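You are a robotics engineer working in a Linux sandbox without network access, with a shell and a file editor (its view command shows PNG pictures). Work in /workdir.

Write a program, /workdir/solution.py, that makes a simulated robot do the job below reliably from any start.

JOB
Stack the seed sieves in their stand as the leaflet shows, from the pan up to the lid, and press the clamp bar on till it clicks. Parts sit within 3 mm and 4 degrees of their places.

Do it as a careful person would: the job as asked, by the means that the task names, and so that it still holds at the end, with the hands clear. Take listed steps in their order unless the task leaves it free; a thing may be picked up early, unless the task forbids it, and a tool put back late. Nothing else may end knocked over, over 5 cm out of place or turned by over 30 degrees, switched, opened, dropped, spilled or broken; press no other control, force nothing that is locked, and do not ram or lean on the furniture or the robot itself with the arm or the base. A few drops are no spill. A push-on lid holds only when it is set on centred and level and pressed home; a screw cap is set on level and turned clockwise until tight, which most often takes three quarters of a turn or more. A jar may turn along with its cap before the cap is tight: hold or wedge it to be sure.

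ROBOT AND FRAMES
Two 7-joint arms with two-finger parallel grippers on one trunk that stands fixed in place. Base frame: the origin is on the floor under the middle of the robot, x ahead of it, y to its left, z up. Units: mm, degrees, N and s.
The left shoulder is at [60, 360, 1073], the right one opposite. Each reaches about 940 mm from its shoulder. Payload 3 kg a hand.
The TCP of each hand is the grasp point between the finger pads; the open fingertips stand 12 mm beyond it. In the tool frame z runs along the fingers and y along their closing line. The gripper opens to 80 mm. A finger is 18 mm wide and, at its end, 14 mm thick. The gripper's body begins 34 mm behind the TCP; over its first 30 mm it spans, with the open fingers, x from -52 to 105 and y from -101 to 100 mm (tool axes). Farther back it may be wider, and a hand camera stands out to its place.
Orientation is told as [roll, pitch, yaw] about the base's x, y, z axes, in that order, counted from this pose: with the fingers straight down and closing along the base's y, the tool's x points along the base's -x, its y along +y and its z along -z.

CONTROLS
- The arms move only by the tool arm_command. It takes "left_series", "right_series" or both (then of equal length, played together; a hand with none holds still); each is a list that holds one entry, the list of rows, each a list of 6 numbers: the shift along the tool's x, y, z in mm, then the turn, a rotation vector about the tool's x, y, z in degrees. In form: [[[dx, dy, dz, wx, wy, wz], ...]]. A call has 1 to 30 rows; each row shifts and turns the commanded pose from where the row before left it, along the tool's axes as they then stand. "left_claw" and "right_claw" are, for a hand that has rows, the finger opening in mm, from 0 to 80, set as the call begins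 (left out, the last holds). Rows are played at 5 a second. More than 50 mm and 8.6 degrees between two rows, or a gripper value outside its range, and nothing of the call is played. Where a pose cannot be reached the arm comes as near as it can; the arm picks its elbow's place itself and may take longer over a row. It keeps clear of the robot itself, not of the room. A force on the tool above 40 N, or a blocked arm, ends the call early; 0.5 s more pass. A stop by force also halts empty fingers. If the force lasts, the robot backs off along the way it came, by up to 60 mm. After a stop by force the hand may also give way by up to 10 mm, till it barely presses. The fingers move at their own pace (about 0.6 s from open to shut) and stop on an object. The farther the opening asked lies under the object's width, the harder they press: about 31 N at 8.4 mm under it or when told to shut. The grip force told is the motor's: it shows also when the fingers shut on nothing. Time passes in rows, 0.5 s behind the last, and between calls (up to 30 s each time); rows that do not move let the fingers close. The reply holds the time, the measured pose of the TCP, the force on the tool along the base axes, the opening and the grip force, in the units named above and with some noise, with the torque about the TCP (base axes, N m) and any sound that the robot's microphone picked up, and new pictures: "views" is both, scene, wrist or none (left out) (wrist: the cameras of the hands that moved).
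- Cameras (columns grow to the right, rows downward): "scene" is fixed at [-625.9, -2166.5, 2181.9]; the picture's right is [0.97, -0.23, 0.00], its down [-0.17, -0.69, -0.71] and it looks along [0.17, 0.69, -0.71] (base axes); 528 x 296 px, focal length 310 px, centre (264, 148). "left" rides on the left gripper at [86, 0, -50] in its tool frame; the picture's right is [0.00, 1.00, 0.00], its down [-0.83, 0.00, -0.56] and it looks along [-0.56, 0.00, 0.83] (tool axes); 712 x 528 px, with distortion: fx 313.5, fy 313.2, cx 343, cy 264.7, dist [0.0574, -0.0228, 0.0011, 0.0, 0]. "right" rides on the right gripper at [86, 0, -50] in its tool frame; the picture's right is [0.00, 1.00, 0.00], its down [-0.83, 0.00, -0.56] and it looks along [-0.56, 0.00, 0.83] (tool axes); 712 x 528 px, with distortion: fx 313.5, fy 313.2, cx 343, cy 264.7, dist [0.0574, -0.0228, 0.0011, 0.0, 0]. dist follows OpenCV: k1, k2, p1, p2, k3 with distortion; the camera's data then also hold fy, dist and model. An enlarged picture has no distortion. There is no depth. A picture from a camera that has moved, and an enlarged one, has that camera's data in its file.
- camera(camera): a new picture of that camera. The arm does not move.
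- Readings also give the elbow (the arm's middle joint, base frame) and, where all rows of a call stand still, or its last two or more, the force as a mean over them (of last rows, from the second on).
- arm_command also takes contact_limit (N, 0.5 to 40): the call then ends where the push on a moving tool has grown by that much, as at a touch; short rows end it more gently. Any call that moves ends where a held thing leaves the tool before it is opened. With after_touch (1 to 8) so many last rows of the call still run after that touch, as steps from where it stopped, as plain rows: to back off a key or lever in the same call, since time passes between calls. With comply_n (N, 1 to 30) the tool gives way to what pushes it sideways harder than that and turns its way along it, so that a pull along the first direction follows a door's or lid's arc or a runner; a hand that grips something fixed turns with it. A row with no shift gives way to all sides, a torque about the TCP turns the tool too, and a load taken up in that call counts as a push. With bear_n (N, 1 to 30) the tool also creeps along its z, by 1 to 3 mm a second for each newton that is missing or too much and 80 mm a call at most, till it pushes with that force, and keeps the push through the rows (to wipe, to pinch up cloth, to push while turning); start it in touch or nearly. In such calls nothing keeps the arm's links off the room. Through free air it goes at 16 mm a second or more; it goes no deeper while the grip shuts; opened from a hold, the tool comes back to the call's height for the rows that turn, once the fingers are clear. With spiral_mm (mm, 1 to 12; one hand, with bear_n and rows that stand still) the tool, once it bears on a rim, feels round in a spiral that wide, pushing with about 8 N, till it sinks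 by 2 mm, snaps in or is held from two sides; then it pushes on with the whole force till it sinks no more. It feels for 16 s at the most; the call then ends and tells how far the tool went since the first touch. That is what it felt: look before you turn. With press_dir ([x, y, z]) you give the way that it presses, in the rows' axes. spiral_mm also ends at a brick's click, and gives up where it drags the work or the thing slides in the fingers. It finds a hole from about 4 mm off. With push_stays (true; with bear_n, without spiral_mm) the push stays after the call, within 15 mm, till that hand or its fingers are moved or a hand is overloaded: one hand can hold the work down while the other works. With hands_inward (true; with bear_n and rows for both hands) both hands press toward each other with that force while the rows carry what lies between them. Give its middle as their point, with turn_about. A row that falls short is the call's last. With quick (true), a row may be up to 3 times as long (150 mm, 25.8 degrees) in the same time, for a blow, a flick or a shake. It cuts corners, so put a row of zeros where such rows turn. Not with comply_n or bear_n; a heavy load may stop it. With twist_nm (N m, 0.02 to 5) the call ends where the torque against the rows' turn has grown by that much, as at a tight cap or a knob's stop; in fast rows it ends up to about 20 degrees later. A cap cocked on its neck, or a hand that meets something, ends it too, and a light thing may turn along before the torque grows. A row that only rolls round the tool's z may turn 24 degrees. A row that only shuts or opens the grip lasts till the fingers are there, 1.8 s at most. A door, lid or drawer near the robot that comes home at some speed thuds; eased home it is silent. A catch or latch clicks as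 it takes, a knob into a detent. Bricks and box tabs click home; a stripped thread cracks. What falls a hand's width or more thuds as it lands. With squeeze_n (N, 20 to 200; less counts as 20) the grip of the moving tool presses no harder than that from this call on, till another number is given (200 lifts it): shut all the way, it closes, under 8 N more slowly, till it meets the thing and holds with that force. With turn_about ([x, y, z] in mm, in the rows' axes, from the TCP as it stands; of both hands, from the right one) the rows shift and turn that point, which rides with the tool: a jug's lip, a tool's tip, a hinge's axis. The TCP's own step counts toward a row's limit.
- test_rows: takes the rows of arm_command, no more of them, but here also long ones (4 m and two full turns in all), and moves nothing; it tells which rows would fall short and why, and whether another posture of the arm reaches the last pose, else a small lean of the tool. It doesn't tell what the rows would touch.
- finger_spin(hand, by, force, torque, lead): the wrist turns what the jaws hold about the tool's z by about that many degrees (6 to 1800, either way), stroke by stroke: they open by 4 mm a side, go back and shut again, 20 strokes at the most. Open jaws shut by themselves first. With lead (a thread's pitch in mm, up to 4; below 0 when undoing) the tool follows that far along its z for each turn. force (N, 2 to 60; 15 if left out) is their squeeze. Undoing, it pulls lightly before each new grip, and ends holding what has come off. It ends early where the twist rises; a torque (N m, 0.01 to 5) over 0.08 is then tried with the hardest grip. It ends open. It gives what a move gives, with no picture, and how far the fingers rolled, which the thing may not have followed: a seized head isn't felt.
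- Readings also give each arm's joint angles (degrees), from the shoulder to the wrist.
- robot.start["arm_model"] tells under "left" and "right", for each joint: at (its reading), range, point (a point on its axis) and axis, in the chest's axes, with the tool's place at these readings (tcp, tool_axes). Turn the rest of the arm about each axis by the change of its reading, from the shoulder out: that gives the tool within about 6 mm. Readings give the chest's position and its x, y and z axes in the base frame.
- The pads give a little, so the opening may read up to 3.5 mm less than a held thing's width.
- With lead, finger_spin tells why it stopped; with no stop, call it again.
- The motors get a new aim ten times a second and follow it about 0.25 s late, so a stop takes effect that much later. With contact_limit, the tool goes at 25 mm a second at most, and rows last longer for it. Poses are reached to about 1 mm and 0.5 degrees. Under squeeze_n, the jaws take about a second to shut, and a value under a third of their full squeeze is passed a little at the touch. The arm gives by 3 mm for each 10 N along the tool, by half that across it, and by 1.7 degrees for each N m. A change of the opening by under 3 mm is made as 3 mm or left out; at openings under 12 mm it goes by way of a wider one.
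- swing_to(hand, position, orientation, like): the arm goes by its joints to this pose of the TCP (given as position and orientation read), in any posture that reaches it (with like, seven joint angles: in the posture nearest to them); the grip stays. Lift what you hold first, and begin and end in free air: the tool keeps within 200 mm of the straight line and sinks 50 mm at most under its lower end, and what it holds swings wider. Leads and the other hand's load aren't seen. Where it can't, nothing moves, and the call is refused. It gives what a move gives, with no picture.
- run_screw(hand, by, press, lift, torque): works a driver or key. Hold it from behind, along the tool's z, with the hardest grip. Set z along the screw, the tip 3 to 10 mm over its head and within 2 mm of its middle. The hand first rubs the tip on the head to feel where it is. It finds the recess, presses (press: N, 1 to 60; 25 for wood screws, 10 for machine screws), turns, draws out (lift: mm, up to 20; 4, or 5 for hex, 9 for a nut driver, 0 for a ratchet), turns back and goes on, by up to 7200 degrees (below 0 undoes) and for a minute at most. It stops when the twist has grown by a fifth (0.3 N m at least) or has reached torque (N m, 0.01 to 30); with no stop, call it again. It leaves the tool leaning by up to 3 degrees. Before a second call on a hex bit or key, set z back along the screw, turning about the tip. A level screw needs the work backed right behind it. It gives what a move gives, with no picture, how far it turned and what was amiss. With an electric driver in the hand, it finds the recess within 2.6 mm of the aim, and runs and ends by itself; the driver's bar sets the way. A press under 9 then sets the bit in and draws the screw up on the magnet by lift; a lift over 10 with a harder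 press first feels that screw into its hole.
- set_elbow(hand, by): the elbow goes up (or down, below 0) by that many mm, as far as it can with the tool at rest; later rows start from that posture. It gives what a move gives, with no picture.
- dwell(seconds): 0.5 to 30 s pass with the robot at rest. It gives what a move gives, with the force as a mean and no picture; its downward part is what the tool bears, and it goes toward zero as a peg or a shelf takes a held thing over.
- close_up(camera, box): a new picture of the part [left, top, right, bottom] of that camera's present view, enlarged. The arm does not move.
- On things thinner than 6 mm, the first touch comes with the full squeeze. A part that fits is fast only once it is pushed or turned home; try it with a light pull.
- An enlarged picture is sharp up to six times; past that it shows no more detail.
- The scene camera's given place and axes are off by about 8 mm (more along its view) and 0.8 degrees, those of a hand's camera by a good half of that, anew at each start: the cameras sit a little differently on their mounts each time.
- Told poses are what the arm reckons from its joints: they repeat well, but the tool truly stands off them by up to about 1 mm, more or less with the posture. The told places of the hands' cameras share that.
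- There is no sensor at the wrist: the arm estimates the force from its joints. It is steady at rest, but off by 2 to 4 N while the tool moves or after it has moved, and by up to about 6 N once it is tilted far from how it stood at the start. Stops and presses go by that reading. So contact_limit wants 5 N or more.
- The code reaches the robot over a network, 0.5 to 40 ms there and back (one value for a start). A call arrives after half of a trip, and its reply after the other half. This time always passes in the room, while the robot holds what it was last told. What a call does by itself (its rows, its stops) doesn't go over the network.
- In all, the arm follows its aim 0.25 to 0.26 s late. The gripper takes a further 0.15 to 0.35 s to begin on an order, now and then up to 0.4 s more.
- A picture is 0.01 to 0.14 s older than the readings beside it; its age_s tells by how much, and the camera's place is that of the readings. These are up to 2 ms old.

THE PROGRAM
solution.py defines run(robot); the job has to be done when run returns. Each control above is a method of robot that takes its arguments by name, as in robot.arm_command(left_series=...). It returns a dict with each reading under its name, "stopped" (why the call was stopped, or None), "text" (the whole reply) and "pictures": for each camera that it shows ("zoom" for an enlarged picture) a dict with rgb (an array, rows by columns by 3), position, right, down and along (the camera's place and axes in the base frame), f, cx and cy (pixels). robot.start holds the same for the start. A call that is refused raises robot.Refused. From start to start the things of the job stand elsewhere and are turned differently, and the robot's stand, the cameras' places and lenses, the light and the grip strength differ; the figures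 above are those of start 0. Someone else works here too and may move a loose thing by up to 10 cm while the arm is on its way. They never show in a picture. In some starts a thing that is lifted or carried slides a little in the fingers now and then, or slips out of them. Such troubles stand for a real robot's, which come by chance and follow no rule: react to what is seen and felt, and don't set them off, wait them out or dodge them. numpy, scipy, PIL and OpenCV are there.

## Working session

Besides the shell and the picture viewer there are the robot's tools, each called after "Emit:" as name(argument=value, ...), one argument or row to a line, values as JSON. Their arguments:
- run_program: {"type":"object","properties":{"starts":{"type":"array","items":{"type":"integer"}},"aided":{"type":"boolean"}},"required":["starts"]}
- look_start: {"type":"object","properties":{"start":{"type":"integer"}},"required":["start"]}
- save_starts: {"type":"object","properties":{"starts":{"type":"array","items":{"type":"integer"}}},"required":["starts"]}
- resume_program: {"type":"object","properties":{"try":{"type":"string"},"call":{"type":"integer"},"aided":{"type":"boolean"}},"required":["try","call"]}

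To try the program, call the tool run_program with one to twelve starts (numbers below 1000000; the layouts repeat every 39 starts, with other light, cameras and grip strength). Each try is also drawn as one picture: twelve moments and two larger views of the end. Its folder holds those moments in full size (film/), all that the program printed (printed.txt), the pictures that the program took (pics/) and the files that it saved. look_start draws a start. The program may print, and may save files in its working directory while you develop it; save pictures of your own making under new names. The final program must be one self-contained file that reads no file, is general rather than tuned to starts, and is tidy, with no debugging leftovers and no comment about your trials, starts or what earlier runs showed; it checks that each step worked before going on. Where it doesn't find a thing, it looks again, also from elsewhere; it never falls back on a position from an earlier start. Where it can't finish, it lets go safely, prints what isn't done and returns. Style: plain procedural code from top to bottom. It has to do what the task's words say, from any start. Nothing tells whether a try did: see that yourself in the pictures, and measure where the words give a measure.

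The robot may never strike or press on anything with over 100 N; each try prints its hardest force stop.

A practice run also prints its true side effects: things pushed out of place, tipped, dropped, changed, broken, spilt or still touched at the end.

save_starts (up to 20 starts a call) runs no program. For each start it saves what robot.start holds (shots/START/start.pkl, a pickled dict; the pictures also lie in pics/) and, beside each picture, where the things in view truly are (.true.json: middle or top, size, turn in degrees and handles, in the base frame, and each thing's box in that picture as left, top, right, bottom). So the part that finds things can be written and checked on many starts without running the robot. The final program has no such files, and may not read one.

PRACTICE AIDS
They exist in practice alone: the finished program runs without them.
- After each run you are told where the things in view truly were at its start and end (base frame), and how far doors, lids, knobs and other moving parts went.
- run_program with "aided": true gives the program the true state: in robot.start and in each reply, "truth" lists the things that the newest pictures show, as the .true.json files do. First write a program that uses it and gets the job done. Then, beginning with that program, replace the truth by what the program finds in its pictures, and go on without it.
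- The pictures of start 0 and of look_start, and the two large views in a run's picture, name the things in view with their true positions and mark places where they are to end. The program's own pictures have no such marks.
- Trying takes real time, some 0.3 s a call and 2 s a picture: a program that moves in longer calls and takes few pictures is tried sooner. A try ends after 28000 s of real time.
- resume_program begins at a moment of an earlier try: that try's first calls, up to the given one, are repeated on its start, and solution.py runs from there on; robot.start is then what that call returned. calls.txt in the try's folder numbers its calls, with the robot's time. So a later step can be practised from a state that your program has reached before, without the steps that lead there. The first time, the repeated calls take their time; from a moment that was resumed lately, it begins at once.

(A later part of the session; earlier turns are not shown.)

```bash
cd /workdir && cat src/c_fit.py
```

```text
# ---------------------------------------------------------------- fitting outlines

def arc(channel, radius, z, middle=0.0, half=180.0, sense=1, x=0.0):
    """An edge: its map, its points, and their tangents; the map falls off to the right of the tangent."""
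    count = int(half * radius / 150) + 8
    angles = middle + half * np.linspace(-1, 1, count, endpoint=False) + half / count
    return channel, heading(angles) * radius + [x, 0, z], heading(angles + 90) * sense


def sides(channel, size, eye):
    """The edges of a box against what lies behind it; with no eye, those of its top."""
    edges = []
    for quarter in range(4):
        out, along = heading(90.0 * quarter), heading(90.0 * quarter + 90)
        depth, length = size[quarter % 2] / 2, size[1 - quarter % 2] / 2 - 4
        z = 0.0 if eye is not None and eye @ out > depth else size[2]
        steps = np.linspace(-length, length, int(length / 4) + 5)[:, None]
        edges.append((channel, out * depth + along * steps + UP * z, along + 0 * steps))
    return edges


def silhouette(drums, eye):
    """Points and tangents along the edge of a round part against what lies behind it."""
    ahead = unit(UP * HEIGHT / 2 - eye)
    right = unit(cross(ahead, np.eye(3)[np.argmin(np.abs(ahead))]))

    def flat(points):
        local = (points - eye) @ np.array([right, cross(ahead, right), ahead]).T
        return (local[:, :2] / local[:, 2:]).astype(np.float32)

    loops = [rim[cv2.convexHull(flat(rim), clockwise=True, returnPoints=False).ravel()] for rim in map(rims, drums)]
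    found = []
    for loop in loops:
        chords = np.roll(loop, -1, axis=0) - loop
        lengths = np.linalg.norm(flat(loop + chords) - flat(loop), axis=1)
        marks = np.arange(0, lengths.sum(), 2.7 / np.linalg.norm(eye))
        piece = np.searchsorted(np.cumsum(lengths), marks, side="right")
        points = loop[piece] + chords[piece] * (1 - (np.cumsum(lengths)[piece] - marks) / lengths[piece])[:, None]
        others = [flat(other) for other in loops if other is not loop]
        found += [(point, unit(chord)) for point, chord, spot in zip(points, chords[piece], flat(points).tolist())
                  if all(cv2.pointPolygonTest(other, spot, False) < 0 for other in others)]
    return np.transpose(found, (1, 0, 2))


def outline(name, eye, level):
    """The edges of a thing in its own frame, as seen from eye. The shading of its rims counts only if it is level."""
    if name == "bar":
        holes = [arc("shine", 4.7, BAR[2], sense=-1, x=x) for x in (POST_OFFSET, -POST_OFFSET)]
        return sides("grey", BAR, eye) + sides("shine", BAR, None) + holes
    if name in ("stand", "base"):
        ring = [arc("shine", 32.5, 20.0), arc("shine", 27.7, 20.0, sense=-1)]
        return sides("grey", BASE, eye) + (ring if name == "stand" else [])
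    toward = bearing(eye)
    half = np.degrees(np.arccos(min(1.0, RADIUS / np.hypot(eye[0], eye[1]))))
    channel = {"pan": "light", "footed pan": "light", "lid": "dark"}.get(name, name)
    if name == "footed pan":
        edges = [arc("shine", 32.5, 0.0, toward, half), arc(channel, RADIUS, HEIGHT, toward + 180, 180 - half)]
    else:
        points, tangents = silhouette(DRUMS[name], eye)
        edges = [(channel, points[k::2], tangents[k::2]) for k in (0, 1)]
    if level and name == "lid" and 0.2 < eye[2] / np.hypot(eye[0], eye[1]) < 1.1:
        edges += [arc("shine", RADIUS - 0.3, 8.7, toward, half - 20)]
    if level and name != "lid" and np.linalg.norm(eye) < 200 and eye[2] > HEIGHT + 15:
        edges += [arc("shine", RADIUS, HEIGHT, toward, half), arc("shine", RADIUS - 1.6, HEIGHT, sense=-1)]
    return edges


def find_edges(view, edges, centre, axes, window):
    """For each point of the edges: its pixel, its normal, and how far out and how strong the nearest edge is."""
    steps = np.arange(-window - 1.0, window + 1.1, 0.5)
    found = []
    for channel, points, tangents in edges:
        pixels = project(view, centre + points @ axes.T)
        along = project(view, centre + (points + 0.1 * tangents) @ axes.T) - pixels
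        along /= np.linalg.norm(along, axis=1, keepdims=True) + 1e-9
        normals = along[:, ::-1] * [-1, 1]
        lines = pixels[:, None] + normals[:, None] * steps[:, None]
        profile = sum(sample(view["maps"][channel], lines + along[:, None] * k) for k in (-1.5, 0, 1.5)) / 3
        free = sample(view["maps"]["free"], lines) > 0.99
        drop = np.maximum(profile[:, :-4] - profile[:, 4:], 0) * free[:, :-4] * free[:, 4:]
        offsets = steps[2:-2]
        peak = np.argmax(drop * np.exp(-0.5 * (offsets / window) ** 2), axis=1)
        rgb = sample(view["maps"]["rgb"], lines)
        at_peak = (np.abs(offsets - offsets[peak][:, None]) < 1.6) & (drop > 0)
        weight = np.sum((rgb[:, :-4] - rgb[:, 4:]) ** 2, -1) ** 2 * at_peak
        strength = ramp(drop[np.arange(len(peak)), peak], *((0.03, 0.12) if channel == "shine" else (0.1, 0.35)))
        found.append((pixels, normals, weight @ offsets / (weight.sum(1) + 1e-9), strength, free[:, len(steps) // 2]))
    return [np.concatenate(column) for column in zip(*found)]


def fit(view, name, centre, axes, slack):
    """Fit a thing's outline to a view, starting at a pose.

    slack tells how far off the pose may be, along and about the thing's own axes.
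    Gives the pose, and the share of the visible outline that lies on an edge.
    """
    eye = (camera_pose(view)[0] - centre) @ axes
    edges = outline(name, eye, slack[3] < 10)
    points = np.concatenate([edge[1] for edge in edges])
    slack = np.append(np.maximum(slack, 1e-3), 0.7)
    change = np.zeros(7)

    def moved(by):
        return centre + axes @ by[:3], axes @ turned(by[3:6])

    window = np.clip(2 * slack[:3].max() * view["picture"]["f"] / np.linalg.norm(eye), 4, 45)
    for _ in range(7):
        pixels, normals, offsets, strength, seen = find_edges(view, edges, *moved(change), round(window))
        slopes = np.ones((len(points), 7))
        for k in range(6):
            middle, frame = moved(change + 0.1 * np.eye(7)[k])
            slopes[:, k] = np.sum((project(view, middle + points @ frame.T) - pixels) * normals, axis=1) / 0.1
        offsets -= change[6]
        step = np.zeros(7)
        for scale in np.geomspace(window, max(window / 4, 1.0), 5):
            weight = strength / (1 + ((offsets - slopes @ step) / scale) ** 2) ** 2 / scale ** 2
            step = np.linalg.solve(slopes.T * weight @ slopes + np.diag(slack ** -2.0),
                                   slopes.T @ (weight * offsets) - change / slack ** 2)
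        change += step
        window = max(window * 0.55, 3)
    parts = np.concatenate([np.full(len(edge[1]), 1 / len(edge[1]) / len(edges)) for edge in edges])
    quality = parts @ (strength * (np.abs(offsets - slopes @ step) < 1.5)) / max(parts @ seen, 0.5)
    return *moved(change), quality


def fit_upright(view, name, place, slack):
    """Fit a thing that stands level."""
    free_yaw = 0 if name in STACK else slack / 2
    centre, axes, quality = fit(view, name, place["centre"], turned(UP * (place["yaw"] or 0)),
                                [slack, slack, min(slack, 4), 0, 0, free_yaw])
    return {"centre": centre, "yaw": bearing(axes[:, 0]) if free_yaw else place["yaw"]}, quality


def fit_any_way(views, name, place, raised):
    """Fit a part that rests on the table, or on something up to a height. Gives its pose and how well it fits.

    Unless it fits well upright, it is tried leaning, on its side and upside down.
    """
    ways = heading(np.arange(0.0, 360.0, 30.0))
    starts = [([0.0, 0, 0], lift, 0, 1.15) for lift in np.arange(0.0, raised + 1, 7.0)]
    if name == "bar":
        starts += [([0.0, tilt, 0], 0, 12, 1.0) for tilt in (10, -10)]
    else:
        starts += [(20 * way, 0, 9, 1.1) for way in ways]
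        starts += [((140 if name == "lid" else 90) * way, 0, 12, 1.0) for way in ways]
        starts += [([180.0, 0, 0], 0, 12, 1.0 if name == "lid" else 0.85)]
    spot, fits = place["centre"] + axes_of(place) @ waist(name), []
    for turn, lift, sway, odds in starts:
        axes = turned(UP * (place["yaw"] or 0)) @ turned(turn)
        centre, merit = resting(name, spot, axes) + UP * lift, 0.0
        for k, view in enumerate(views):
            up, slack = axes[:, 2], [8, 8, 8 if sway else 4, sway, sway, 4 * (name == "bar")]
            centre, axes, quality = fit(view, name, centre, axes, slack)
            gap = centre[2] - resting(name, spot, axes)[2]
            doubt = ramp(max(-gap, gap - raised), 2.5, 15) + (k > 0) * np.linalg.norm(axes[:, 2] - up) / 2
            merit += (odds * quality - doubt) / len(views)
        fits.append((centre, axes, merit))
        if fits[0][2] > 0.9:
            break
    return max(fits, key=lambda found: found[2])


def blank_out(view, name, centre, axes):
    """Keep later fits from using the pixels that a part covers."""
    for points in [hull_points(name)] if name == "bar" else map(rims, DRUMS[name]):
        pixels = project(view, centre + (points + np.sign(points) * [0.7, 0.7, 0]) @ axes.T)
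        cv2.fillConvexPoly(view["maps"]["free"], cv2.convexHull(pixels.astype(np.int32)), 0)


def wall_marks(view, name, centre, axes):
    """For each degree round a sieve's wall: above 0 where the view shows label, below 0 where bare wall."""
    out = heading(np.arange(360.0)) @ axes.T
    wall = centre + RADIUS * out[:, None] + np.array([15.0, 17.0, 19.5, 25.5])[:, None] * axes[:, 2]
    ray = camera_pose(view)[0] - wall[:, 1]
    detail = view["picture"]["f"] * np.sum(ray * out, axis=1) / np.sum(ray * ray, axis=1)
    own, grey, free = [sample(view["maps"][channel], project(view, wall)) for channel in (name, "grey", "free")]
    clear = ramp(own[:, 3], 0.1, 0.4) * free.min(1) * ramp(detail, 0.08, 0.2)
    return clear * detail ** 2 * np.mean((1 - own + grey) / 2 - own, axis=1, where=np.arange(4) < 3)


def label_of(marks):
    """The likeliest direction of the label."""
    within, around = [uniform_filter1d(marks, width, mode="wrap") for width in (LABEL_ARC + 1, 2 * LABEL_ARC)]
    return float(np.argmax(within + 0.02 * around))


def sight_of(view, place, fitted):
    """What a view tells about a place, in the camera's own frame."""
    eye, axes = camera_pose(view)
    return {"hand": view["hand"], "camera": camera_pose(dict(view, mount=np.zeros(6))), "place": place,
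            "ray": (fitted["centre"] - eye) @ axes, "yaw": fitted["yaw"]}


def adjust(mounts, sights):
    """Correct the cameras' mounts and the places that were sighted, so that all sights agree."""
    places = list({id(sight["place"]): sight["place"] for sight in sights}.values())
    column = {id(place): 12 + 2 * k for k, place in enumerate(places)}
    rows, sums = np.zeros((len(sights), 3, 12 + 2 * len(places))), np.zeros((len(sights), 3))
    for k, sight in enumerate(sights):
        (eye, axes), ray, place = sight["camera"], sight["ray"], sight["place"]
        first, spot, reach = 6 * list(SIDE).index(sight["hand"]), column[id(place)], np.linalg.norm(ray)
        lengthwise = np.outer(ray, ray) / reach ** 2
        trust = (np.eye(3) - lengthwise) / (0.2 + reach / 200) + lengthwise / (0.5 + reach ** 2 / 15000)
        rows[k, :, first:first + 6] = trust @ np.hstack([np.eye(3), np.radians(np.cross(np.eye(3), ray)).T])
        rows[k, :, spot:spot + 2] = -trust @ axes.T[:, :2]
        sums[k] = trust @ ((place["centre"] - eye) @ axes - ray)
    prior = np.diag(np.append([5, 5, 8, 0.5, 0.5, 0.5] * 2, [100] * 2 * len(places)) ** -2.0)
    weight = np.ones(len(sights))
    for _ in range(12):
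        values = np.linalg.solve(np.einsum("k,kia,kib->ab", weight, rows, rows) + prior,
                                 np.einsum("k,kia,ki->a", weight, rows, sums))
        weight = 1 / (1 + np.sum((rows @ values - sums) ** 2, axis=1) / 4)
    for k, hand in enumerate(SIDE):
        mounts[hand][:] = values[6 * k:6 * k + 6]
    for place in places:
        place["centre"][:2] += values[column[id(place)]:][:2]


def locate(views, mounts, sights, names, slack):
    """Find things in a set of views. Gives those that more than one view confirms, and their sights."""
    places, new = {}, []
    for name in names:
        place, score = search(views, name)
        fits = [(view, *fit_upright(view, name, place, slack)) for view in views] if score > 0.1 else []
        own = [sight_of(view, place, fitted) for view, fitted, quality in fits if quality > 0.6]
        if len(own) > 1:
            if place["yaw"] is not None:
                place["yaw"] += np.median([wrap(sight["yaw"] - place["yaw"]) for sight in own])
            places[name] = place
            new += own
    adjust(mounts, sights + new)
    return places, new
```

```bash
cd /workdir && cat src/d_plan.py
```

```text
# ---------------------------------------------------------------- planning

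def shoulder(hand):
    return np.array([60.0, 360.0 * SIDE[hand], 1073.0])


def wrist_turn(hand, position, yaw):
    """How far the last joint stands from the middle of its range."""
    return wrap(yaw - bearing(position - shoulder(hand)) + 45 * SIDE[hand])


def seat_of(job, name):
    """Where the middle of a part's underside belongs."""
    height = 167.0 if name == "bar" else BASE[2] + PITCH * STACK.index(name)
    return job["places"]["stand"]["centre"] + UP * height


def obstacles(job, but=None):
    """Points on everything that stands on the table or in the stand."""
    def block(size, z, step):
        x, y = np.meshgrid(*[np.linspace(-side / 2, side / 2, int(side / step) + 2) for side in size[:2]])
        return np.column_stack([x.ravel(), y.ravel(), np.full(x.size, z)])

    ring, cloud = heading(np.arange(0.0, 360.0, 45.0)), [np.zeros((1, 3))]
    stacked = {name: {"centre": seat_of(job, name), "yaw": None} for name in job["seated"]}
    for name, place in {**job["places"], **stacked}.items():
        if name == "stand":
            points = [ring * (6 if z < 170 else 4) + [x, 0, z]
                      for x in (POST_OFFSET, -POST_OFFSET) for z in np.arange(POST_HEIGHT, 20, -16)]
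            points.append(block(BASE, BASE[2], 10))
        elif name == "leaflet":
            points = [block((LEAFLET[0] + 12, 0), z, 10) + [0, side * (3 + LEAFLET[1] / 2 * (1 - z / LEAFLET[2])), 0]
                      for side in (1, -1) for z in np.linspace(0, LEAFLET[2], 16)]
        elif name == "bar":
            points = [block(BAR, BAR[2], 10)]
        else:
            points = [hull_points(name)[::3]]
            points = points if "axes" in place else [points[0][points[0][:, 2] > SPIGOT]]
        if name != but:
            cloud.append(place["centre"] + np.concatenate(points) @ axes_of(place).T)
    return np.unique(np.concatenate(cloud), axis=0)


def arm_shape(hand, position, axes, swivel):
    """Knuckle, wrist, elbow, the forearm's direction and the axes of the elbow's and the wrist's hinges.

    The elbow stands up, turned inward by swivel.
    """
    root, along_tool = shoulder(hand), axes[:, 2]
    knuckle = position - WRIST_BACK * along_tool
    forward = unit(knuckle - root)
    for _ in range(5 if swivel or along_tool[2] > -0.999 else 1):
        wrist_hinge = unit(cross(forward, along_tool))
        wrist = knuckle - WRIST_OFFSET * cross(along_tool, wrist_hinge)
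        span, along = np.linalg.norm(wrist - root), unit(wrist - root)
        elbow_hinge = turned(SIDE[hand] * swivel * along) @ unit(cross(UP, along))
        bend = np.degrees(np.arccos(min(1.0, (FOREARM ** 2 + span ** 2 - UPPER_ARM ** 2) / (2 * FOREARM * span))))
        forward = turned((bend + FOREARM_KINK) * elbow_hinge) @ along
    return knuckle, wrist, wrist - FOREARM * turned(bend * elbow_hinge) @ along, forward, elbow_hinge, wrist_hinge


def posture(hand, position, axes, swivel):
    """The seven joint angles for a pose."""
    _, wrist, elbow, forward, elbow_hinge, wrist_hinge = arm_shape(hand, position, axes, swivel)
    side, upper = SIDE[hand], turned(-UPPER_ARM_KINK * elbow_hinge) @ unit(elbow - shoulder(hand))
    ahead = unit(upper * [1, 1, 0]) * np.sign(upper[:2] @ (wrist - shoulder(hand))[:2])
    shoulder_hinge = cross(UP, ahead)
    return [-side * bearing(ahead), angle_about(shoulder_hinge, UP, upper),
            side * angle_about(upper, elbow_hinge, shoulder_hinge), angle_about(elbow_hinge, upper, forward),
            side * angle_about(forward, wrist_hinge, elbow_hinge), angle_about(wrist_hinge, forward, axes[:, 2]),
            wrap(side * angle_about(axes[:, 2], axes[:, 1], wrist_hinge) + 45) - 45]


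def arm_room(hand, position, axes, swivel, cloud):
    """The clearance of wrist, forearm and elbow, taken as rods. Nearness to the arm's limits counts likewise."""
    knuckle, wrist, elbow, forward, elbow_hinge, wrist_hinge = arm_shape(hand, position, axes, swivel)
    spans = [np.linalg.norm(wrist + UP * lift - shoulder(hand)) for lift in (0.0, TRANSIT - position[2])]
    high_elbow = arm_shape(hand, np.append(position[:2], CRUISE), axes, swivel)[2] if spans[0] < 450 else elbow
    spare = min(ELBOW_OUT - abs(high_elbow[1]), UPPER_ARM + FOREARM - max(spans), spans[0] - 270,
                np.linalg.norm((knuckle - shoulder(OTHER[hand]))[:2]) - 260,
                150 - abs(angle_about(forward, wrist_hinge, elbow_hinge)),
                152 - abs(wrap(SIDE[hand] * angle_about(axes[:, 2], axes[:, 1], wrist_hinge) + 45)))
    if spare < 0:
        return spare - 100
    inward = -SIDE[hand] * wrist_hinge
    rods = [(knuckle, wrist, 51), (wrist - 10 * inward, wrist + 80 * inward, 50), (wrist, wrist - 384 * forward, 54),
            (wrist + 80 * inward, wrist + 20 * inward - 220 * forward, 48),
            (elbow - 50 * elbow_hinge, elbow + 50 * elbow_hinge, 56)]
    least, tall = LEAST_ROOM + spare, cloud[cloud[:, 2] > wrist[2] - 130]
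    for start, end, radius in rods:
        line = end - start
        nearest = start + np.clip((tall - start) @ line / (line @ line), 0, 1)[:, None] * line
        gap = np.min(np.linalg.norm(tall - nearest, axis=1), initial=min(start[2], end[2]) - TABLE)
        least = min(least, gap - radius)
    return least


def room(hand, position, yaw, pitch, opening, cloud):
    """The clearance of hand and arm in a stance, up to what is ample; far below 0 if the arm cannot take it."""
    axes, boxes = tool_axes(yaw, pitch), np.vstack([HAND, finger_boxes(opening)])
    local = (cloud - position) @ axes * [1, SIDE[hand], 1]
    local = local[np.all(np.abs(local - [29, 0, -88]) < np.array([81, 103, 100]) + AMPLE_ROOM, axis=1)]
    out = np.abs(local[:, None] - boxes[:, :3]) - boxes[:, 3:6]
    flat = np.linalg.norm(np.maximum(out[..., :2], 0), axis=-1) + np.minimum(out[..., :2].max(-1), 0) - boxes[:, 6]
    gaps = np.hypot(np.maximum(flat, 0), np.maximum(out[..., 2], 0)) + np.minimum(np.maximum(flat, out[..., 2]), 0)
    lowest = position[2] + HAND[:, :3] @ axes[2] - HAND[:, 3:6] @ np.abs(axes[2]) - HAND[:, 6] * abs(axes[2, 0])
    least = min(np.min(gaps, initial=AMPLE_ROOM), lowest.min() - TABLE)
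    arm = -100.0
    for swivel in SWIVELS if least > -LEAST_ROOM else ():
        arm = max(arm, arm_room(hand, position, axes, swivel, cloud))
        if arm >= least or 500 < np.linalg.norm(position - shoulder(hand)) < 880:
            break
    return min(least, arm)


def grip_on(name, place):
    """A lid that is not level is taken by its rim, like the pan."""
    return GRIPS["pan" if name == "lid" and "axes" in place else name]


def grip_point(name, centre, yaw, pitch):
    """A leaning hand grips a little higher and, to reach farther, short of a round part's middle."""
    short = 0.0 if name in ("lid", "bar") else np.clip(pitch / 2.5, -14, 14)
    return centre + UP * (GRIPS[name][0] + min(abs(pitch), 35) / 10) + heading(yaw) * short


def grip_room(name, hand, centre, yaw, pitch, cloud):
    return room(hand, grip_point(name, centre, yaw, pitch), yaw, pitch, GRIPS[name][2], cloud)


def ways_in(job, name):
    """The most upright ways for a hand to bring a part to its seat: (room, hand, yaw, pitch).

    A sieve is held so that the hand's camera sees its label.
    """
    stand = job["places"]["stand"]
    yaws = stand["yaw"] + np.arange(0.0, 360.0, 180.0 if name == "bar" else 3.0)
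    if name in SIEVES:
        yaws = yaws[np.abs(wrap(yaws + 180 - stand["yaw"] - job["front"])) < 62]
    cloud = obstacles(job, but=name)
    for pitch in (0.0, 10.0, 20.0, 30.0):
        ways = [(grip_room(name, hand, seat_of(job, name), yaw, pitch, cloud), hand, yaw, pitch)
                for hand in SIDE for yaw in yaws]
        ways = [way for way in ways if way[0] >= LEAST_ROOM]
        if ways:
            return ways
    return []


def direct_plan(job, name, place, ways, cloud, least):
    """The roomiest way to take a part from a place straight to its seat, or None."""
    plans = []
    for hand, pitch in {(way[1], way[3]) for way in ways}:
        own = sorted((way for way in ways if way[1] == hand), reverse=True)
        if name in SIEVES:
            turn = place["label"] - job["places"]["stand"]["yaw"] - job["front"]
            pairs = [(way, way[2] + turn) for way in own]
        else:
            yaws = place["yaw"] + np.array([0.0, 180.0]) if name == "bar" else np.arange(0.0, 360.0, 10.0)
            pairs = [(min(own, key=lambda way: abs(wrap(way[2] - yaw)) / 90 - way[0]), yaw) for yaw in yaws]
        for way, yaw in pairs:
            free = grip_room(name, hand, place["centre"], yaw, pitch, cloud)
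            merit = min(free, way[0]) + (free + way[0]) / 10 + (hand == job["hand"]) - abs(wrap(way[2] - yaw)) / 400
            if free >= least:
                plans.append({"merit": merit, "hand": hand, "yaw": yaw, "pitch": pitch,
                              "point": grip_point(name, place["centre"], yaw, pitch), "put": way[2]})
    return max(plans, key=lambda plan: plan["merit"], default=None)


def open_spots(job, name, cloud):
    """Spots of bare table before the robot with room for a part, the most open first."""
    free = cv2.distanceTransform((job["bare"] > 0.6).astype(np.uint8), cv2.DIST_L2, 5)[::10, ::10].ravel() * CELL
    spots = np.column_stack([GRID[::10, ::10].reshape(-1, 2), np.full(len(free), TABLE)])
    usable = (free > 40) & (np.abs(spots[:, 1]) < PARK[1])
    spots, free = spots[usable], free[usable]
    gap = np.array([np.hypot(*(cloud - spot)[:, :2].T).min() for spot in spots])
    reach = np.max([np.hypot(*(spots - shoulder(hand))[:, :2].T) for hand in SIDE], axis=0)
    order = np.argsort(np.maximum(reach, 700) / 5 - np.minimum(gap, 120) - np.minimum(free, 60))
    return [spots[k] for k in order if min(gap[k], free[k] + 10) > (90 if name == "bar" else 50)]


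def moved_place(place, centre, turn):
    moved = {"centre": centre.copy(), "yaw": None if place["yaw"] is None else place["yaw"] + turn}
    if "label" in place:
        moved.update(label=place["label"] + turn, marks=np.roll(place["marks"], round(turn)))
    return moved


def takes(job, name, place, cloud, least, pitches=PITCHES):
    """All grips on a part, upright ones first: (merit, hand, yaw, pitch, centre). The bar may be taken off-centre."""
    yaws, centres = np.arange(0.0, 360.0, 4.0), [place["centre"]]
    if name == "bar":
        yaws = place["yaw"] + np.array([0.0, 180.0])
        centres += [place["centre"] + heading(place["yaw"]) * x for x in (20, -20, 40, -40, 60, -60)]
    for pitch, hand, yaw, centre in product(pitches, SIDE, yaws, centres):
        free = grip_room(name, hand, centre, yaw, pitch, cloud)
        if free >= least:
            awkward = max(pitch, -2 * pitch) / 6 + np.linalg.norm(centre - place["centre"]) / 20
            handy = (hand == job["hand"]) / 2 + heading(yaw) @ unit(shoulder(hand) - centre) / 4
            yield free - awkward + handy, hand, yaw, pitch, centre


def hemmed_in(job, name):
    """Whether a part can be taken now, but no longer when those before it are on the stack."""
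    then = dict(job, seated=PARTS[:PARTS.index(name)])
    later, now = [any(takes(job, name, job["places"][name], obstacles(state, but=name), 1.0)) for state in (then, job)]
    return now and not later


def staging_plan(job, name, place, ways, cloud, least):
    """A way to move a part to an open spot from which it can go straight to its seat, or None."""
    found = max(takes(job, name, place, cloud, least), key=lambda take: take[0], default=None)
    if found is None:
        return None
    _, hand, take, pitch, centre = found
    plans, ways = [], sorted(ways, reverse=True)[:12]
    for spot in open_spots(job, name, cloud)[:150]:
        for turn in np.arange(-160.0, 161.0, 20.0) if abs(pitch) < 12 else np.arange(-40.0, 41.0, 20.0):
            gripped = spot + turned(UP * turn) @ (centre - place["centre"])
            free = grip_room(name, hand, gripped, take + turn, pitch, cloud)
            after = free > 9 and direct_plan(job, name, moved_place(place, spot, turn), ways, cloud, 9)
            if after:
                merit = after["merit"] + free / 3 - abs(turn) / 100 - len(plans) / 20
                plans.append({"merit": merit, "hand": hand, "yaw": take, "pitch": pitch,
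                              "point": grip_point(name, centre, take, pitch), "put": take + turn, "spot": spot})
        if len(plans) > 12:
            break
    return max(plans, key=lambda plan: plan["merit"], default=None)


def righting_plan(job, name, place, cloud, least):
    """A way to take a tilted part by its waist, turn it towards upright and lay it on an open spot, or None."""
    middle, opening, grips = place["centre"] + place["axes"] @ waist(name), grip_on(name, place)[2], []
    for hand, yaw, pitch in product(SIDE, np.arange(0.0, 360.0, 4.0), PITCHES):
        tool = tool_axes(yaw, pitch)
        own = tool.T @ place["axes"]
        point = np.maximum(middle - 5 * tool[:, 2], [-np.inf, -np.inf, TABLE + (15 if name == "bar" else 23)])
        askew = abs(own[1, 0 if name == "bar" else 2])
        if askew > (0.1 if least > LEAST_ROOM else 0.4):
            continue
        free = room(hand, point, yaw, pitch, opening, cloud)
        if free >= least:
            lean = np.clip(level_pitch(own[:, 2]), min(PITCHES), max(PITCHES))
            merit = free - abs(level_pitch(own[:, 2]) - lean) / 3 - (abs(pitch) + abs(lean)) / 8 - 50 * askew
            grips.append((merit, hand, yaw, pitch, point, lean))
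    spots = open_spots(job, name, cloud)[:40]
    for _, hand, yaw, pitch, point, lean in sorted(grips, key=lambda grip: -grip[0])[:20]:
        for turn, spot in product((0, 30, -30, 60, -60, 90, -90), spots):
            put = bearing(shoulder(hand) - spot) + turn
            carried = tool_axes(put, lean) @ tool_axes(yaw, pitch).T
            rest = resting(name, spot, carried @ place["axes"]) + carried @ (point - place["centre"])
            if room(hand, rest + UP * 2, put, lean, opening, cloud) > 2 * LEAST_ROOM and rest[2] > TABLE + 14:
                return {"hand": hand, "yaw": yaw, "pitch": pitch, "point": point, "rest": (rest, put, lean)}
    return None


def push_point(face, way, yaw, pitch):
    """Where the TCP stands when the shut fingertips, just above the table, touch the middle of a face."""
    corners = np.array([(x, y, 12) for x in (9, -9) for y in (14, -14)]) @ tool_axes(yaw, pitch).T
    leading = np.average(corners, axis=0, weights=np.exp(2 * corners @ way))
    return face - leading * [1, 1, 0] + UP * (3.5 - corners[:, 2].min())


def shove_plan(job, place, cloud, least):
    """The first push on the shortest way to slide the bar to where a hand can take it, or None."""
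    from_edge, low = inland(job["bare"]), cloud[cloud[:, 2] < TABLE + 30]
    steps = 10 * heading(place["yaw"] + np.arange(0.0, 360.0, 90.0))
    yaws = place["yaw"] + np.arange(0.0, 360.0, 15.0 if least > LEAST_ROOM else 5.0)
    pushers = [[{"hand": hand, "yaw": yaw, "pitch": pitch,
                 "point": push_point(steps[k - 1] * aside / 10 - step * BAR[k % 2] / 20, step / 10, yaw, pitch)}
                for aside, pitch, hand, yaw in product((0.0, 6.0, -6.0), (0.0, 12.0, 24.0), SIDE, yaws)]
               for k, step in enumerate(steps)]

    def leeway(centre):
        out = np.abs((low - centre) @ turned(UP * place["yaw"]))[:, :2] - np.array(BAR[:2]) / 2
        column, row = ((centre[:2] - GRID[0, 0]) / CELL).astype(int)
        return min(out.max(1).min(), from_edge[row, column] - 35)

    def push_room(pusher, centre):
        return room(pusher["hand"], centre + pusher["point"], pusher["yaw"], pusher["pitch"], 0.0, cloud)

    queue, seen = [(0, [])], set()
    while queue and queue[0][0] < 50:
        cost, path = heapq.heappop(queue)
        centre = place["centre"] + steps[path].sum(0)
        if tuple(centre.round()) in seen or leeway(centre) < min(5, leeway(place["centre"])):
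            continue
        if path and not any(min(push_room(pusher, centre), push_room(pusher, centre - 2 * steps[path[-1]])) >= least
                            for pusher in pushers[path[-1]]):
            continue
        seen.add(tuple(centre.round()))
        if path and any(takes(job, "bar", dict(place, centre=centre), cloud, 3 * LEAST_ROOM, (0.0, 20.0, 35.0))):
            break
        for k in range(4):
            heapq.heappush(queue, (cost + 1 + 6 * (path[-1:] != [k]), path + [k]))
    else:
        return None
    step, count = steps[path[0]], min(10, len(list(takewhile(lambda k: k == path[0], path))))
    kept = np.minimum.accumulate([[push_room(pusher, place["centre"] + step * k) for pusher in pushers[path[0]]]
                                  for k in range(-1, count + 1)])
    kept = kept[kept.max(1) >= least]
    pusher = pushers[path[0]][np.argmax(kept[-1])]
    touch = place["centre"] + pusher["point"]
    return dict(pusher, point=touch - 0.8 * step, end=touch + step * (len(kept) - 2))


def plan_for(job, name):
    """The next move for a part, with a wide margin if there is a way, else with a narrow one.

    A plan tells the hand and its stance at the part, and then where a push ends ("end"), where a tilted part is
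    laid down ("rest"), or the hand's yaw ("put") at an open spot ("spot") or else at the seat.
    """
    place, ways, cloud = job["places"][name], ways_in(job, name), obstacles(job, but=name)
    for least in (2 * LEAST_ROOM, LEAST_ROOM, 1.0, -2.0) if ways else ():
        if "axes" in place:
            plan = righting_plan(job, name, place, cloud, least)
        else:
            plan = (name == PARTS[len(job["seated"])] and direct_plan(job, name, place, ways, cloud, least)
                    or staging_plan(job, name, place, ways, cloud, least)
                    or name == "bar" and shove_plan(job, place, cloud, least))
        if plan:
            return dict(plan, opening=0.0 if "end" in plan else grip_on(name, place)[2])
    raise RuntimeError("no hand can get at it")
```

```bash
cd /workdir && cat src/e_act.py
```

```text
# ---------------------------------------------------------------- moving

def stance(job, hand):
    """Position, yaw and pitch of a hand."""
    position, axes = tool_pose(job["now"], hand)
    yaw = bearing(axes[:, 1]) - 90
    return position, yaw, np.degrees(np.arcsin(-axes[:, 2] @ heading(yaw)))


def rows_to(job, hand, goal, step):
    """Rows along a straight line to a stance; the wrist turns the way round that its range allows."""
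    first, last = [np.array([*position, wrist_turn(hand, position, yaw), pitch])
                   for position, yaw, pitch in (stance(job, hand), goal)]
    for count in range(int(np.linalg.norm((last - first)[:3]) / step) + 1, 1000):
        poses = [tool_pose(job["now"], hand)]
        poses += [(at[:3], tool_axes(at[3] - wrist_turn(hand, at[:3], 0.0), at[4]))
                  for at in np.linspace(first, last, count + 1)[1:]]
        rows = np.array([[*(end - start) @ axes, *Rotation.from_matrix(axes.T @ after).as_rotvec(degrees=True)]
                         for (start, axes), (end, after) in zip(poses, poses[1:])])
        if np.linalg.norm(rows[:, 3:], axis=1).max() < 8.3:
            return rows.tolist()


def heed(job, reply):
    """Keep a reply, and tell whether the move was stopped. Raises RuntimeError if the held part is gone."""
    job["now"] = reply
    job["clicked"] |= "snap" in str(reply.get("heard"))
    if job["held"] and reply[job["hand"] + "_gripper_width"] < GRIPS[job["held"]["name"]][1] - 8:
        job["held"] = None
        raise RuntimeError("it slipped out of the fingers")
    return bool(reply["stopped"])


def move(job, hand, position, yaw, pitch, step=25.0, **options):
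    """Go along a straight line to a stance, and tell whether the move was stopped."""
    rows = rows_to(job, hand, (position, yaw, pitch), step)
    return any(heed(job, job["robot"].arm_command(**{hand + "_series": [rows[first:first + 30]]}, **options))
               for first in range(0, len(rows), 30))


def set_jaws(job, hand, opening):
    if abs(job["now"][hand + "_gripper_width"] - opening) > 2:
        heed(job, job["robot"].arm_command(**{hand + "_series": [[[0.0] * 6]], hand + "_claw": opening}))
    return job["now"][hand + "_gripper_width"]


def settle(job, hand, position, yaw, pitch, within=0.7, **options):
    """Go to a stance that is close by, and make up for what the arm falls short."""
    for _ in range(4):
        at, now_yaw, now_pitch = stance(job, hand)
        if max(np.linalg.norm(at - position), abs(wrap(now_yaw - yaw)), abs(now_pitch - pitch)) < within:
            return
        move(job, hand, position, yaw, pitch, step=15.0, **options)
    if np.linalg.norm(stance(job, hand)[0] - position) > within + 3:
        raise RuntimeError("the hand did not get there")


def feel_to(job, hand, position, yaw, pitch):
    """Go among the things on the table, slowly, so that an unexpected touch stops the hand."""
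    for limit in (9.0, 12.0):
        if not move(job, hand, position, yaw, pitch, step=45.0, contact_limit=limit):
            return
    raise RuntimeError("something is in the hand's way")


def rise(job, hand, height):
    position, yaw, pitch = stance(job, hand)
    if position[2] < height - 10:
        move(job, hand, np.append(position[:2], height), yaw, pitch)


def swing(job, hand, position, yaw, pitch, swivel=0.0):
    """Go high over the table to a stance, or as far out towards it as is easy, ending with the elbow up.

    If the robot finds no way, the hand first goes upright at a middling reach, and then along a straight line.
    """
    rise(job, hand, CRUISE)
    axes = tool_axes(yaw, pitch)
    out = (position - WRIST_BACK * axes[:, 2] - shoulder(hand)) * [1, 1, 0]
    position = position - out + unit(out) * min(np.linalg.norm(out), 740.0)
    easy = np.append((shoulder(hand) + unit(out) * 560)[:2], position[2])
    order = {"hand": hand, "position": position.tolist(), "orientation": [0.0, float(pitch), float(wrap(yaw))],
             "like": np.array(posture(hand, position, axes, swivel)).tolist()}
    for detour in ([(easy, *stance(job, hand)[1:]), (easy, yaw, 0.0)], [(position, yaw, pitch)], []):
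        try:
            reply = job["robot"].swing_to(**order)
        except job["robot"].Refused:
            reply = None
        if heed(job, reply) if reply else any(move(job, hand, *goal) for goal in detour):
            raise RuntimeError("something is in the arm's way")
        if reply:
            return


def park(job, hand):
    spot = PARK * [1, SIDE[hand], 1]
    if np.linalg.norm(stance(job, hand)[0] - spot) > 20:
        swing(job, hand, spot, -90.0 * SIDE[hand], 0.0)


def change_to(job, hand):
    """Work with one hand, and keep the other out of its way."""
    park(job, OTHER[hand])
    job["hand"] = hand


def travel(job, hand, position, yaw, pitch):
    """Go over everything on the table to a stance above a position."""
    change_to(job, hand)
    at, now_yaw, now_pitch = stance(job, hand)
    if max(np.linalg.norm((at - position)[:2]), abs(wrap(now_yaw - yaw)), abs(now_pitch - pitch)) > 4:
        rooms = [arm_room(hand, position, tool_axes(yaw, pitch), swivel, obstacles(job)) for swivel in SWIVELS]
        swivel = SWIVELS[np.argmax(np.minimum(rooms, 2 * LEAST_ROOM))]
        swing(job, hand, np.append(position[:2], CRUISE), yaw, pitch, swivel)
        settle(job, hand, np.append(position[:2], TRANSIT), yaw, pitch, within=2.0)


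# ---------------------------------------------------------------- looking

def look(job, hand):
    return make_view({**job["now"], **job["robot"].camera(camera=hand)}, hand, job["mounts"][hand])


def note_label(place, marks):
    place["marks"] = place.get("marks", 0) / 4 + marks
    place["label"] = label_of(place["marks"])


def survey(job):
    """Find the stand, the leaflet and the parts that are still to be stacked.

    If one is missing, more places are looked from. If it stays so, or lies on the stand, its place is doubtful.
    """
    loose = [name for name in PARTS if name not in job["seated"]]
    views = []
    for outlooks in (OUTLOOKS, MORE_OUTLOOKS):
        for hand in sorted(SIDE, key=lambda hand: hand != job["hand"]):
            change_to(job, hand)
            for (x, y, z), yaw, pitch in outlooks:
                swing(job, hand, np.array([x, y * SIDE[hand], z], float), yaw * SIDE[hand], pitch)
                set_jaws(job, hand, 80.0)
                views.append(look(job, hand))
        if not job["sights"]:
            locate(views, job["mounts"], [], STACK, 12)
        places, sights = locate(views, job["mounts"], job["sights"], loose + ["stand"], 5)
        if len(places) > len(loose):
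            break
    job["sights"] += sights
    if "stand" not in places:
        raise RuntimeError("the stand is not to be seen")
    for name in loose:
        if name not in places or np.linalg.norm(places[name]["centre"] - places["stand"]["centre"]) < 2 * RADIUS:
            places[name] = dict(search(views, name)[0], doubtful=True)
    for name in set(SIEVES) & set(loose):
        note_label(places[name], sum(wall_marks(view, name, places[name]["centre"], np.eye(3)) for view in views))
    places["leaflet"] = find_leaflet(views)
    job.update(places=places, bare=bare_table(views), surveyed=True)


def refine(job, view, name, slack):
    """Correct the place of a level part, and the camera's mount, by a close view."""
    place = job["places"][name]
    fitted, quality = fit_upright(view, name, place, slack)
    if quality < 0.4 or np.linalg.norm((fitted["centre"] - place["centre"])[:2]) > MOVED:
        raise RuntimeError("it is not where it was")
    job["sights"].append(sight_of(view, place, fitted))
    adjust(job["mounts"], job["sights"])
    fitted = fit_upright(view, name, fitted, 3)[0]
    place = dict(place, centre=np.append(fitted["centre"][:2], place["centre"][2]), yaw=fitted["yaw"])
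    job["places"][name] = place
    if name in SIEVES:
        note_label(place, wall_marks(view, name, fitted["centre"], np.eye(3)))


def inspect(job, hand, name):
    """Look down on a loose part and find how it lies, since it may have been moved or have fallen."""
    place, cloud = job["places"][name], obstacles(job, but=name) - UP * TABLE
    views = place.get("views", [])[-2:] + [look(job, hand)]
    under = (np.hypot(*(cloud - place["centre"])[:, :2].T) < RADIUS + 5) & (cloud[:, 2] < 30)
    centre, axes, merit = fit_any_way(views, name, place, np.max(cloud[under, 2], initial=0))
    if merit < 0.45:
        raise RuntimeError("it is not where it was")
    found = {"centre": centre, "yaw": bearing(axes[:, 0]) if name == "bar" else None}
    if not is_level(axes):
        job["places"][name] = dict(found, axes=axes, views=views)
        return
    if centre[2] < TABLE + 7:
        centre[2] = TABLE
    if "axes" in place or np.linalg.norm(centre - place["centre"]) > MOVED:
        job["places"][name] = found
    refine(job, views[-1], name, 8)


def look_at_held(job, hand):
    """Measure how the part sits in the fingers, where it may have slid. Gives the view, with that part blanked out."""
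    view, held = look(job, hand), job["held"]
    name, (position, tool) = held["name"], tool_pose(job["now"], hand)
    slack = [1.5, 1.5, 2, 0, 2 if name in SIEVES else 0.5, 0]
    fits = [fit(view, name, position + tool @ (held["centre"] + UP * slide), tool @ held["axes"], slack)
            for slide in (0, 4, 8, 12, -4)]
    centre, axes, quality = fits[np.argmax([found[2] - 0.02 * k for k, found in enumerate(fits)])]
    held["seen"] = quality > 0.35
    if held["seen"]:
        held.update(centre=(centre - position) @ tool, axes=tool.T @ axes)
        if name in SIEVES:
            note_label(held, wall_marks(view, name, centre, axes))
    blank_out(view, name, position + tool @ held["centre"], tool @ held["axes"])
    return view


def check_stand(job, view):
    """Make sure that the stand is where it was, and let the view add to what is known of it."""
    stand = job["places"]["stand"]
    fitted, quality = fit_upright(view, "base" if job["seated"] else "stand", stand, 6)
    if quality < 0.4 or np.linalg.norm((fitted["centre"] - stand["centre"])[:2]) > MOVED:
        raise RuntimeError("the stand is not where it was")
    job["sights"].append(sight_of(view, stand, fitted))
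    adjust(job["mounts"], job["sights"])


def seat_in(job, view, name):
    """A part's seat on the stand's axis, as a view shows it. The distance is taken mainly from the table's height."""
    seat = seat_of(job, name)
    fitted, quality = fit_upright(view, "base" if job["seated"] else "stand", job["places"]["stand"], 4)
    ray = fitted["centre"] - camera_pose(view)[0]
    foot = fitted["centre"] + 0.7 * ray * (TABLE - fitted["centre"][2]) / ray[2]
    return np.append(foot[:2], seat[2]) if quality > 0.5 else seat


def aim_for(job, view, name):
    """Where to seat a part: in the one below, and as near to the stand's axis as the play between them allows."""
    seat = seat_in(job, view, name)
    if name in SIEVES[1:] + ["lid"]:
        fitted, quality = fit_upright(view, job["seated"][-1], {"centre": seat - UP * PITCH, "yaw": None}, 3)
        off = (fitted["centre"] - seat) * [1, 1, 0]
        if quality > 0.55:
            seat += off * ramp(PLAY / np.linalg.norm(off), 1.0, 0.0)
    return seat


def look_at_stack(job, hand, name):
    """Find a part that lies on the stack. Gives its place, or None, and whether that is right."""
    view, stand = look(job, hand), job["places"]["stand"]
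    seat, level = seat_in(job, view, name), axes_of(stand)
    centre, axes, quality = fit(view, "footed pan" if name == "pan" else name, seat, level, [3, 3, 3, 3, 3, 0])
    for way in heading(np.arange(0.0, 360.0, 60.0)) if quality < 0.7 else ():
        *cocked, its_quality = fit(view, name, seat + UP * 4, turned(8 * way) @ level, [4, 4, 4, 8, 8, 0])
        if its_quality - 0.1 > quality:
            (centre, axes), quality = cocked, its_quality - 0.1
    if quality < 0.55:
        return None, False
    place = {"centre": centre, "yaw": stand["yaw"] if name == "bar" else None}
    allowed = 2.6 + job["moves"].count(name) / 5
    right = np.linalg.norm((centre - seat)[:2]) < allowed and centre[2] - seat[2] < 3 and is_level(axes, 4.0)
    if name in SIEVES:
        note_label(place, np.roll(wall_marks(view, name, centre, axes), round(stand["yaw"])))
        right &= abs(wrap(place["label"] - stand["yaw"] - job["front"])) < allowed
    elif name == "lid":
        beyond = heading(bearing(seat - camera_pose(view)[0]) + np.arange(-60.0, 61.0, 3.0))
        covered = seat + UP * SPIGOT + beyond[:, None] * np.arange(15.0, RADIUS + 1)[:, None]
        sieve_shows = sample(view["maps"][SIEVES[-1]], project(view, covered))
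        if sieve_shows.mean() > 0.7:
            return None, False
        right &= sieve_shows.max(1).mean() < 0.1
    elif name == "bar":
        right = job["clicked"]
    return place, right


# ---------------------------------------------------------------- handling

def hover(job, hand, point, yaw, pitch, opening):
    """Bring the open hand to where it looks down on a point."""
    travel(job, hand, point, yaw, pitch)
    set_jaws(job, hand, opening)
    feel_to(job, hand, point + UP * LOOK_HEIGHT, yaw, pitch)


def reach_down(job, plan):
    hand, point, yaw, pitch = plan["hand"], plan["point"], plan["yaw"], plan["pitch"]
    travel(job, hand, point, yaw, pitch)
    set_jaws(job, hand, plan["opening"])
    feel_to(job, hand, point + UP * 25, yaw, pitch)
    settle(job, hand, point + UP * 25, yaw, pitch, within=1.2)
    feel_to(job, hand, point, yaw, pitch)


def approach(job, name):
    """Bring the fingers to a loose part, planning anew until a close look bears the plan out. Gives the plan."""
    plan = None
    for _ in range(5):
        last, plan = plan, plan_for(job, name)
        same_hand = last and last["hand"] == plan["hand"]
        if same_hand and abs(wrap(last["yaw"] - plan["yaw"])) + abs(last["pitch"] - plan["pitch"]) < 20:
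            break
        hover(job, plan["hand"], plan["point"], plan["yaw"], plan["pitch"], plan["opening"])
        inspect(job, plan["hand"], name)
    reach_down(job, plan)
    if "put" in plan:
        refine(job, look(job, plan["hand"]), name, 4)
    return plan


def shove(job, plan):
    """Slide a part over the table with the shut fingertips."""
    hand, yaw, pitch = plan["hand"], plan["yaw"], plan["pitch"]
    move(job, hand, plan["end"], yaw, pitch, contact_limit=14.0)
    move(job, hand, stance(job, hand)[0] - 4 * unit(plan["end"] - plan["point"]), yaw, pitch)


def grip(job, hand, name):
    """Close the fingers on a part that lies between them."""
    place = job["places"].pop(name)
    _, width, opening = grip_on(name, place)
    if abs(set_jaws(job, hand, 0.0) - width) > 4:
        set_jaws(job, hand, opening)
        raise RuntimeError("the fingers did not close on it")
    (position, tool), yaw = tool_pose(job["now"], hand), stance(job, hand)[1]
    job["held"] = {"name": name, "centre": (place["centre"] - position) @ tool * [1, 0, 1],
                   "axes": tool.T @ turned(UP * yaw), "from": stance(job, hand), "opening": opening}
    if "marks" in place:
        note_label(job["held"], np.roll(place["marks"], -round(yaw)))


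def level_stance(held, centre, yaw):
    """The stance in which the held part is level, with its underside at centre."""
    pitch = level_pitch(held["axes"][:, 2])
    return centre - tool_axes(yaw, pitch) @ held["centre"], yaw, pitch


def touch_down(job, hand, position, yaw, pitch):
    """Lower the held part till it rests. Gives how far above the position the hand then stands."""
    for _ in range(2):
        move(job, hand, position - UP * 4, yaw, pitch, step=1.5, contact_limit=6.0)
        left = stance(job, hand)[0][2] - position[2]
        if left < 2 or job["now"][hand + "_ft_force"][2] > 4:
            break
    return left


def let_go(job, hand):
    opening, job["held"] = job["held"]["opening"], None
    set_jaws(job, hand, opening)
    rise(job, hand, stance(job, hand)[0][2] + LOOK_HEIGHT)


def set_down(job, hand, position, yaw, pitch):
    """Carry the held part to a stance at which it rests, and let go of it."""
    travel(job, hand, position, yaw, pitch)
    move(job, hand, position + UP * 18, yaw, pitch, step=45.0, contact_limit=9.0)
    touch_down(job, hand, position, yaw, pitch)
    let_go(job, hand)


def line_up(job, hand, name, gap):
    """Hold the part level at a gap over its seat, going by views that show both. Gives the seat and the yaw."""
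    held, stand = job["held"], job["places"]["stand"]
    seat, yaw = seat_of(job, name), stance(job, hand)[1]
    feel_to(job, hand, *level_stance(held, seat + UP * (gap + 8), yaw))
    for _ in range(3):
        seat = aim_for(job, look_at_held(job, hand), name)
        if not held["seen"]:
            raise RuntimeError("it has shifted in the fingers")
        if name in SIEVES:
            yaw = stand["yaw"] + job["front"] - held["label"]
        elif name == "bar":
            yaw += wrap(2 * (stand["yaw"] - yaw)) / 2
        if room(hand, *level_stance(held, seat, yaw), GRIPS[name][2], obstacles(job, but=name)) < -1:
            raise RuntimeError("the hand has no room to seat it")
        goal, (position, now_yaw, now_pitch) = level_stance(held, seat + UP * gap, yaw), stance(job, hand)
        settle(job, hand, *goal, contact_limit=9.0)
        turn = max(abs(wrap(now_yaw - yaw)), abs(now_pitch - goal[2]))
        if np.linalg.norm((goal[0] - position)[:2]) < 2.5 and turn < 5:
            break
    return seat, yaw


def nest(job, hand, name):
    """Lower the held part into the one below; if it will not go in, that one is to be looked at again."""
    for shift in (0.0, 2.0, -2.0):
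        seat, yaw = line_up(job, hand, name, SPIGOT + 4)
        if touch_down(job, hand, *level_stance(job["held"], seat + heading(yaw) * shift, yaw)) < SPIGOT / 2:
            return
    del job["seated"][-1:]
    raise RuntimeError("it does not go in")


def clamp(job, hand):
    """Lower the bar on to the pins and press it until it clicks."""
    for shift in (0.0, 1.0, -1.0):
        seat, yaw = line_up(job, hand, "bar", 21)
        if touch_down(job, hand, *level_stance(job["held"], seat + heading(yaw) * shift + UP * 4, yaw)) < 8:
            position, yaw, pitch = stance(job, hand)
            move(job, hand, position - UP * 22, yaw, pitch, step=0.8, contact_limit=32.0)
        if job["clicked"]:
            job["seated"].append("bar")
            return
    raise RuntimeError("it does not click")


def carry_out(job, name, plan):
    """With the fingers at a part: push it, set it upright, move it to an open spot, or seat it."""
    hand = plan["hand"]
    job["surveyed"] = "put" in plan
    if "end" in plan:
        shove(job, plan)
        return
    grip(job, hand, name)
    held = job["held"]
    if "rest" in plan:
        set_down(job, hand, *plan["rest"])
    elif "spot" in plan:
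        set_down(job, hand, *level_stance(held, plan["spot"], plan["put"]))
        job["places"][name] = {"centre": plan["spot"].copy(), "yaw": plan["put"] if name == "bar" else None}
        if name in SIEVES:
            note_label(job["places"][name], np.roll(held["marks"], round(plan["put"])))
    else:
        travel(job, hand, *level_stance(held, seat_of(job, name), plan["put"]))
        check_stand(job, look_at_held(job, hand))
        if name == "bar":
            clamp(job, hand)
        else:
            nest(job, hand, name)
        let_go(job, hand)


def review(job, name):
    """Tell whether a part lies on top of the stack. If so, it counts as seated, or else its place is noted."""
    hand = job["hand"]
    if np.linalg.norm(stance(job, hand)[0] - seat_of(job, name) - UP * (GRIPS[name][0] + LOOK_HEIGHT)) > 25:
        ways = ways_in(job, name)
        if not ways:
            raise RuntimeError("no hand can get at its seat")
        _, hand, yaw, pitch = max(ways)
        hover(job, hand, grip_point(name, seat_of(job, name), yaw, pitch), yaw, pitch, GRIPS[name][2])
    place, right = look_at_stack(job, hand, name)
    if right:
        job["seated"].append(name)
        job["places"].pop(name, None)
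    elif place:
        job["places"][name] = place
    return place is not None


def choose_front(job):
    """The long side of the stand to which most labels can be turned in one go."""
    def merit(front):
        trial, total = dict(job, front=front), 0
        for name in set(SIEVES) & set(job["places"]):
            ways, cloud = ways_in(trial, name), obstacles(job, but=name)
            total += 5 * bool(ways) + bool(direct_plan(trial, name, job["places"][name], ways, cloud, 2 * LEAST_ROOM))
        return total

    return max((90.0, -90.0), key=merit)


def next_move(job):
    """Do the next thing that the part in turn needs, unless a later one has to be moved clear of the stack first."""
    if not job["surveyed"]:
        survey(job)
    job["front"] = job["front"] or choose_front(job)
    found = [name for name in PARTS if name in job["places"] and "doubtful" not in job["places"][name]]
    early = (name for name in found if job["moves"].count(name) < MOVES_EACH / 3 and hemmed_in(job, name))
    name = job["moves"][-1] = next(early, job["moves"][-1])
    if name in found or not review(job, name):
        if name not in job["places"]:
            raise RuntimeError("it is not to be seen")
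        carry_out(job, name, approach(job, name))
    elif name not in job["seated"]:
        plan = plan_for(job, name)
        reach_down(job, plan)
        carry_out(job, name, plan)


def clear_hands(job):
    if job["held"]:
        set_down(job, job["hand"], *job["held"]["from"])
    for hand in sorted(SIDE, key=lambda hand: hand != job["hand"]):
        park(job, hand)


def run(robot):
    job = {"robot": robot, "now": robot.start, "hand": "left", "held": None,
           "seated": [], "clicked": False, "front": None, "moves": [],
           "places": {}, "surveyed": False, "mounts": {hand: np.zeros(6) for hand in SIDE}, "sights": []}
    for hand in SIDE:
        rise(job, hand, CRUISE + 60)
    while len(job["seated"]) < len(PARTS) and job["moves"].count(PARTS[len(job["seated"])]) < MOVES_EACH:
        job["moves"].append(PARTS[len(job["seated"])])
        try:
            if job["held"]:
                set_down(job, job["hand"], *job["held"]["from"])
            next_move(job)
        except (RuntimeError, robot.Refused) as trouble:
            print(f"{job['moves'][-1]}: {trouble}")
            job["surveyed"] = False
    for _ in range(3):
        try:
            clear_hands(job)
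            break
        except (RuntimeError, robot.Refused) as trouble:
            print(f"clearing the hands: {trouble}")
    left = PARTS[len(job["seated"]):]
    print("Not in place: " + ", ".join(left) if left else "The sieves are stacked and the bar has clicked home.")
```

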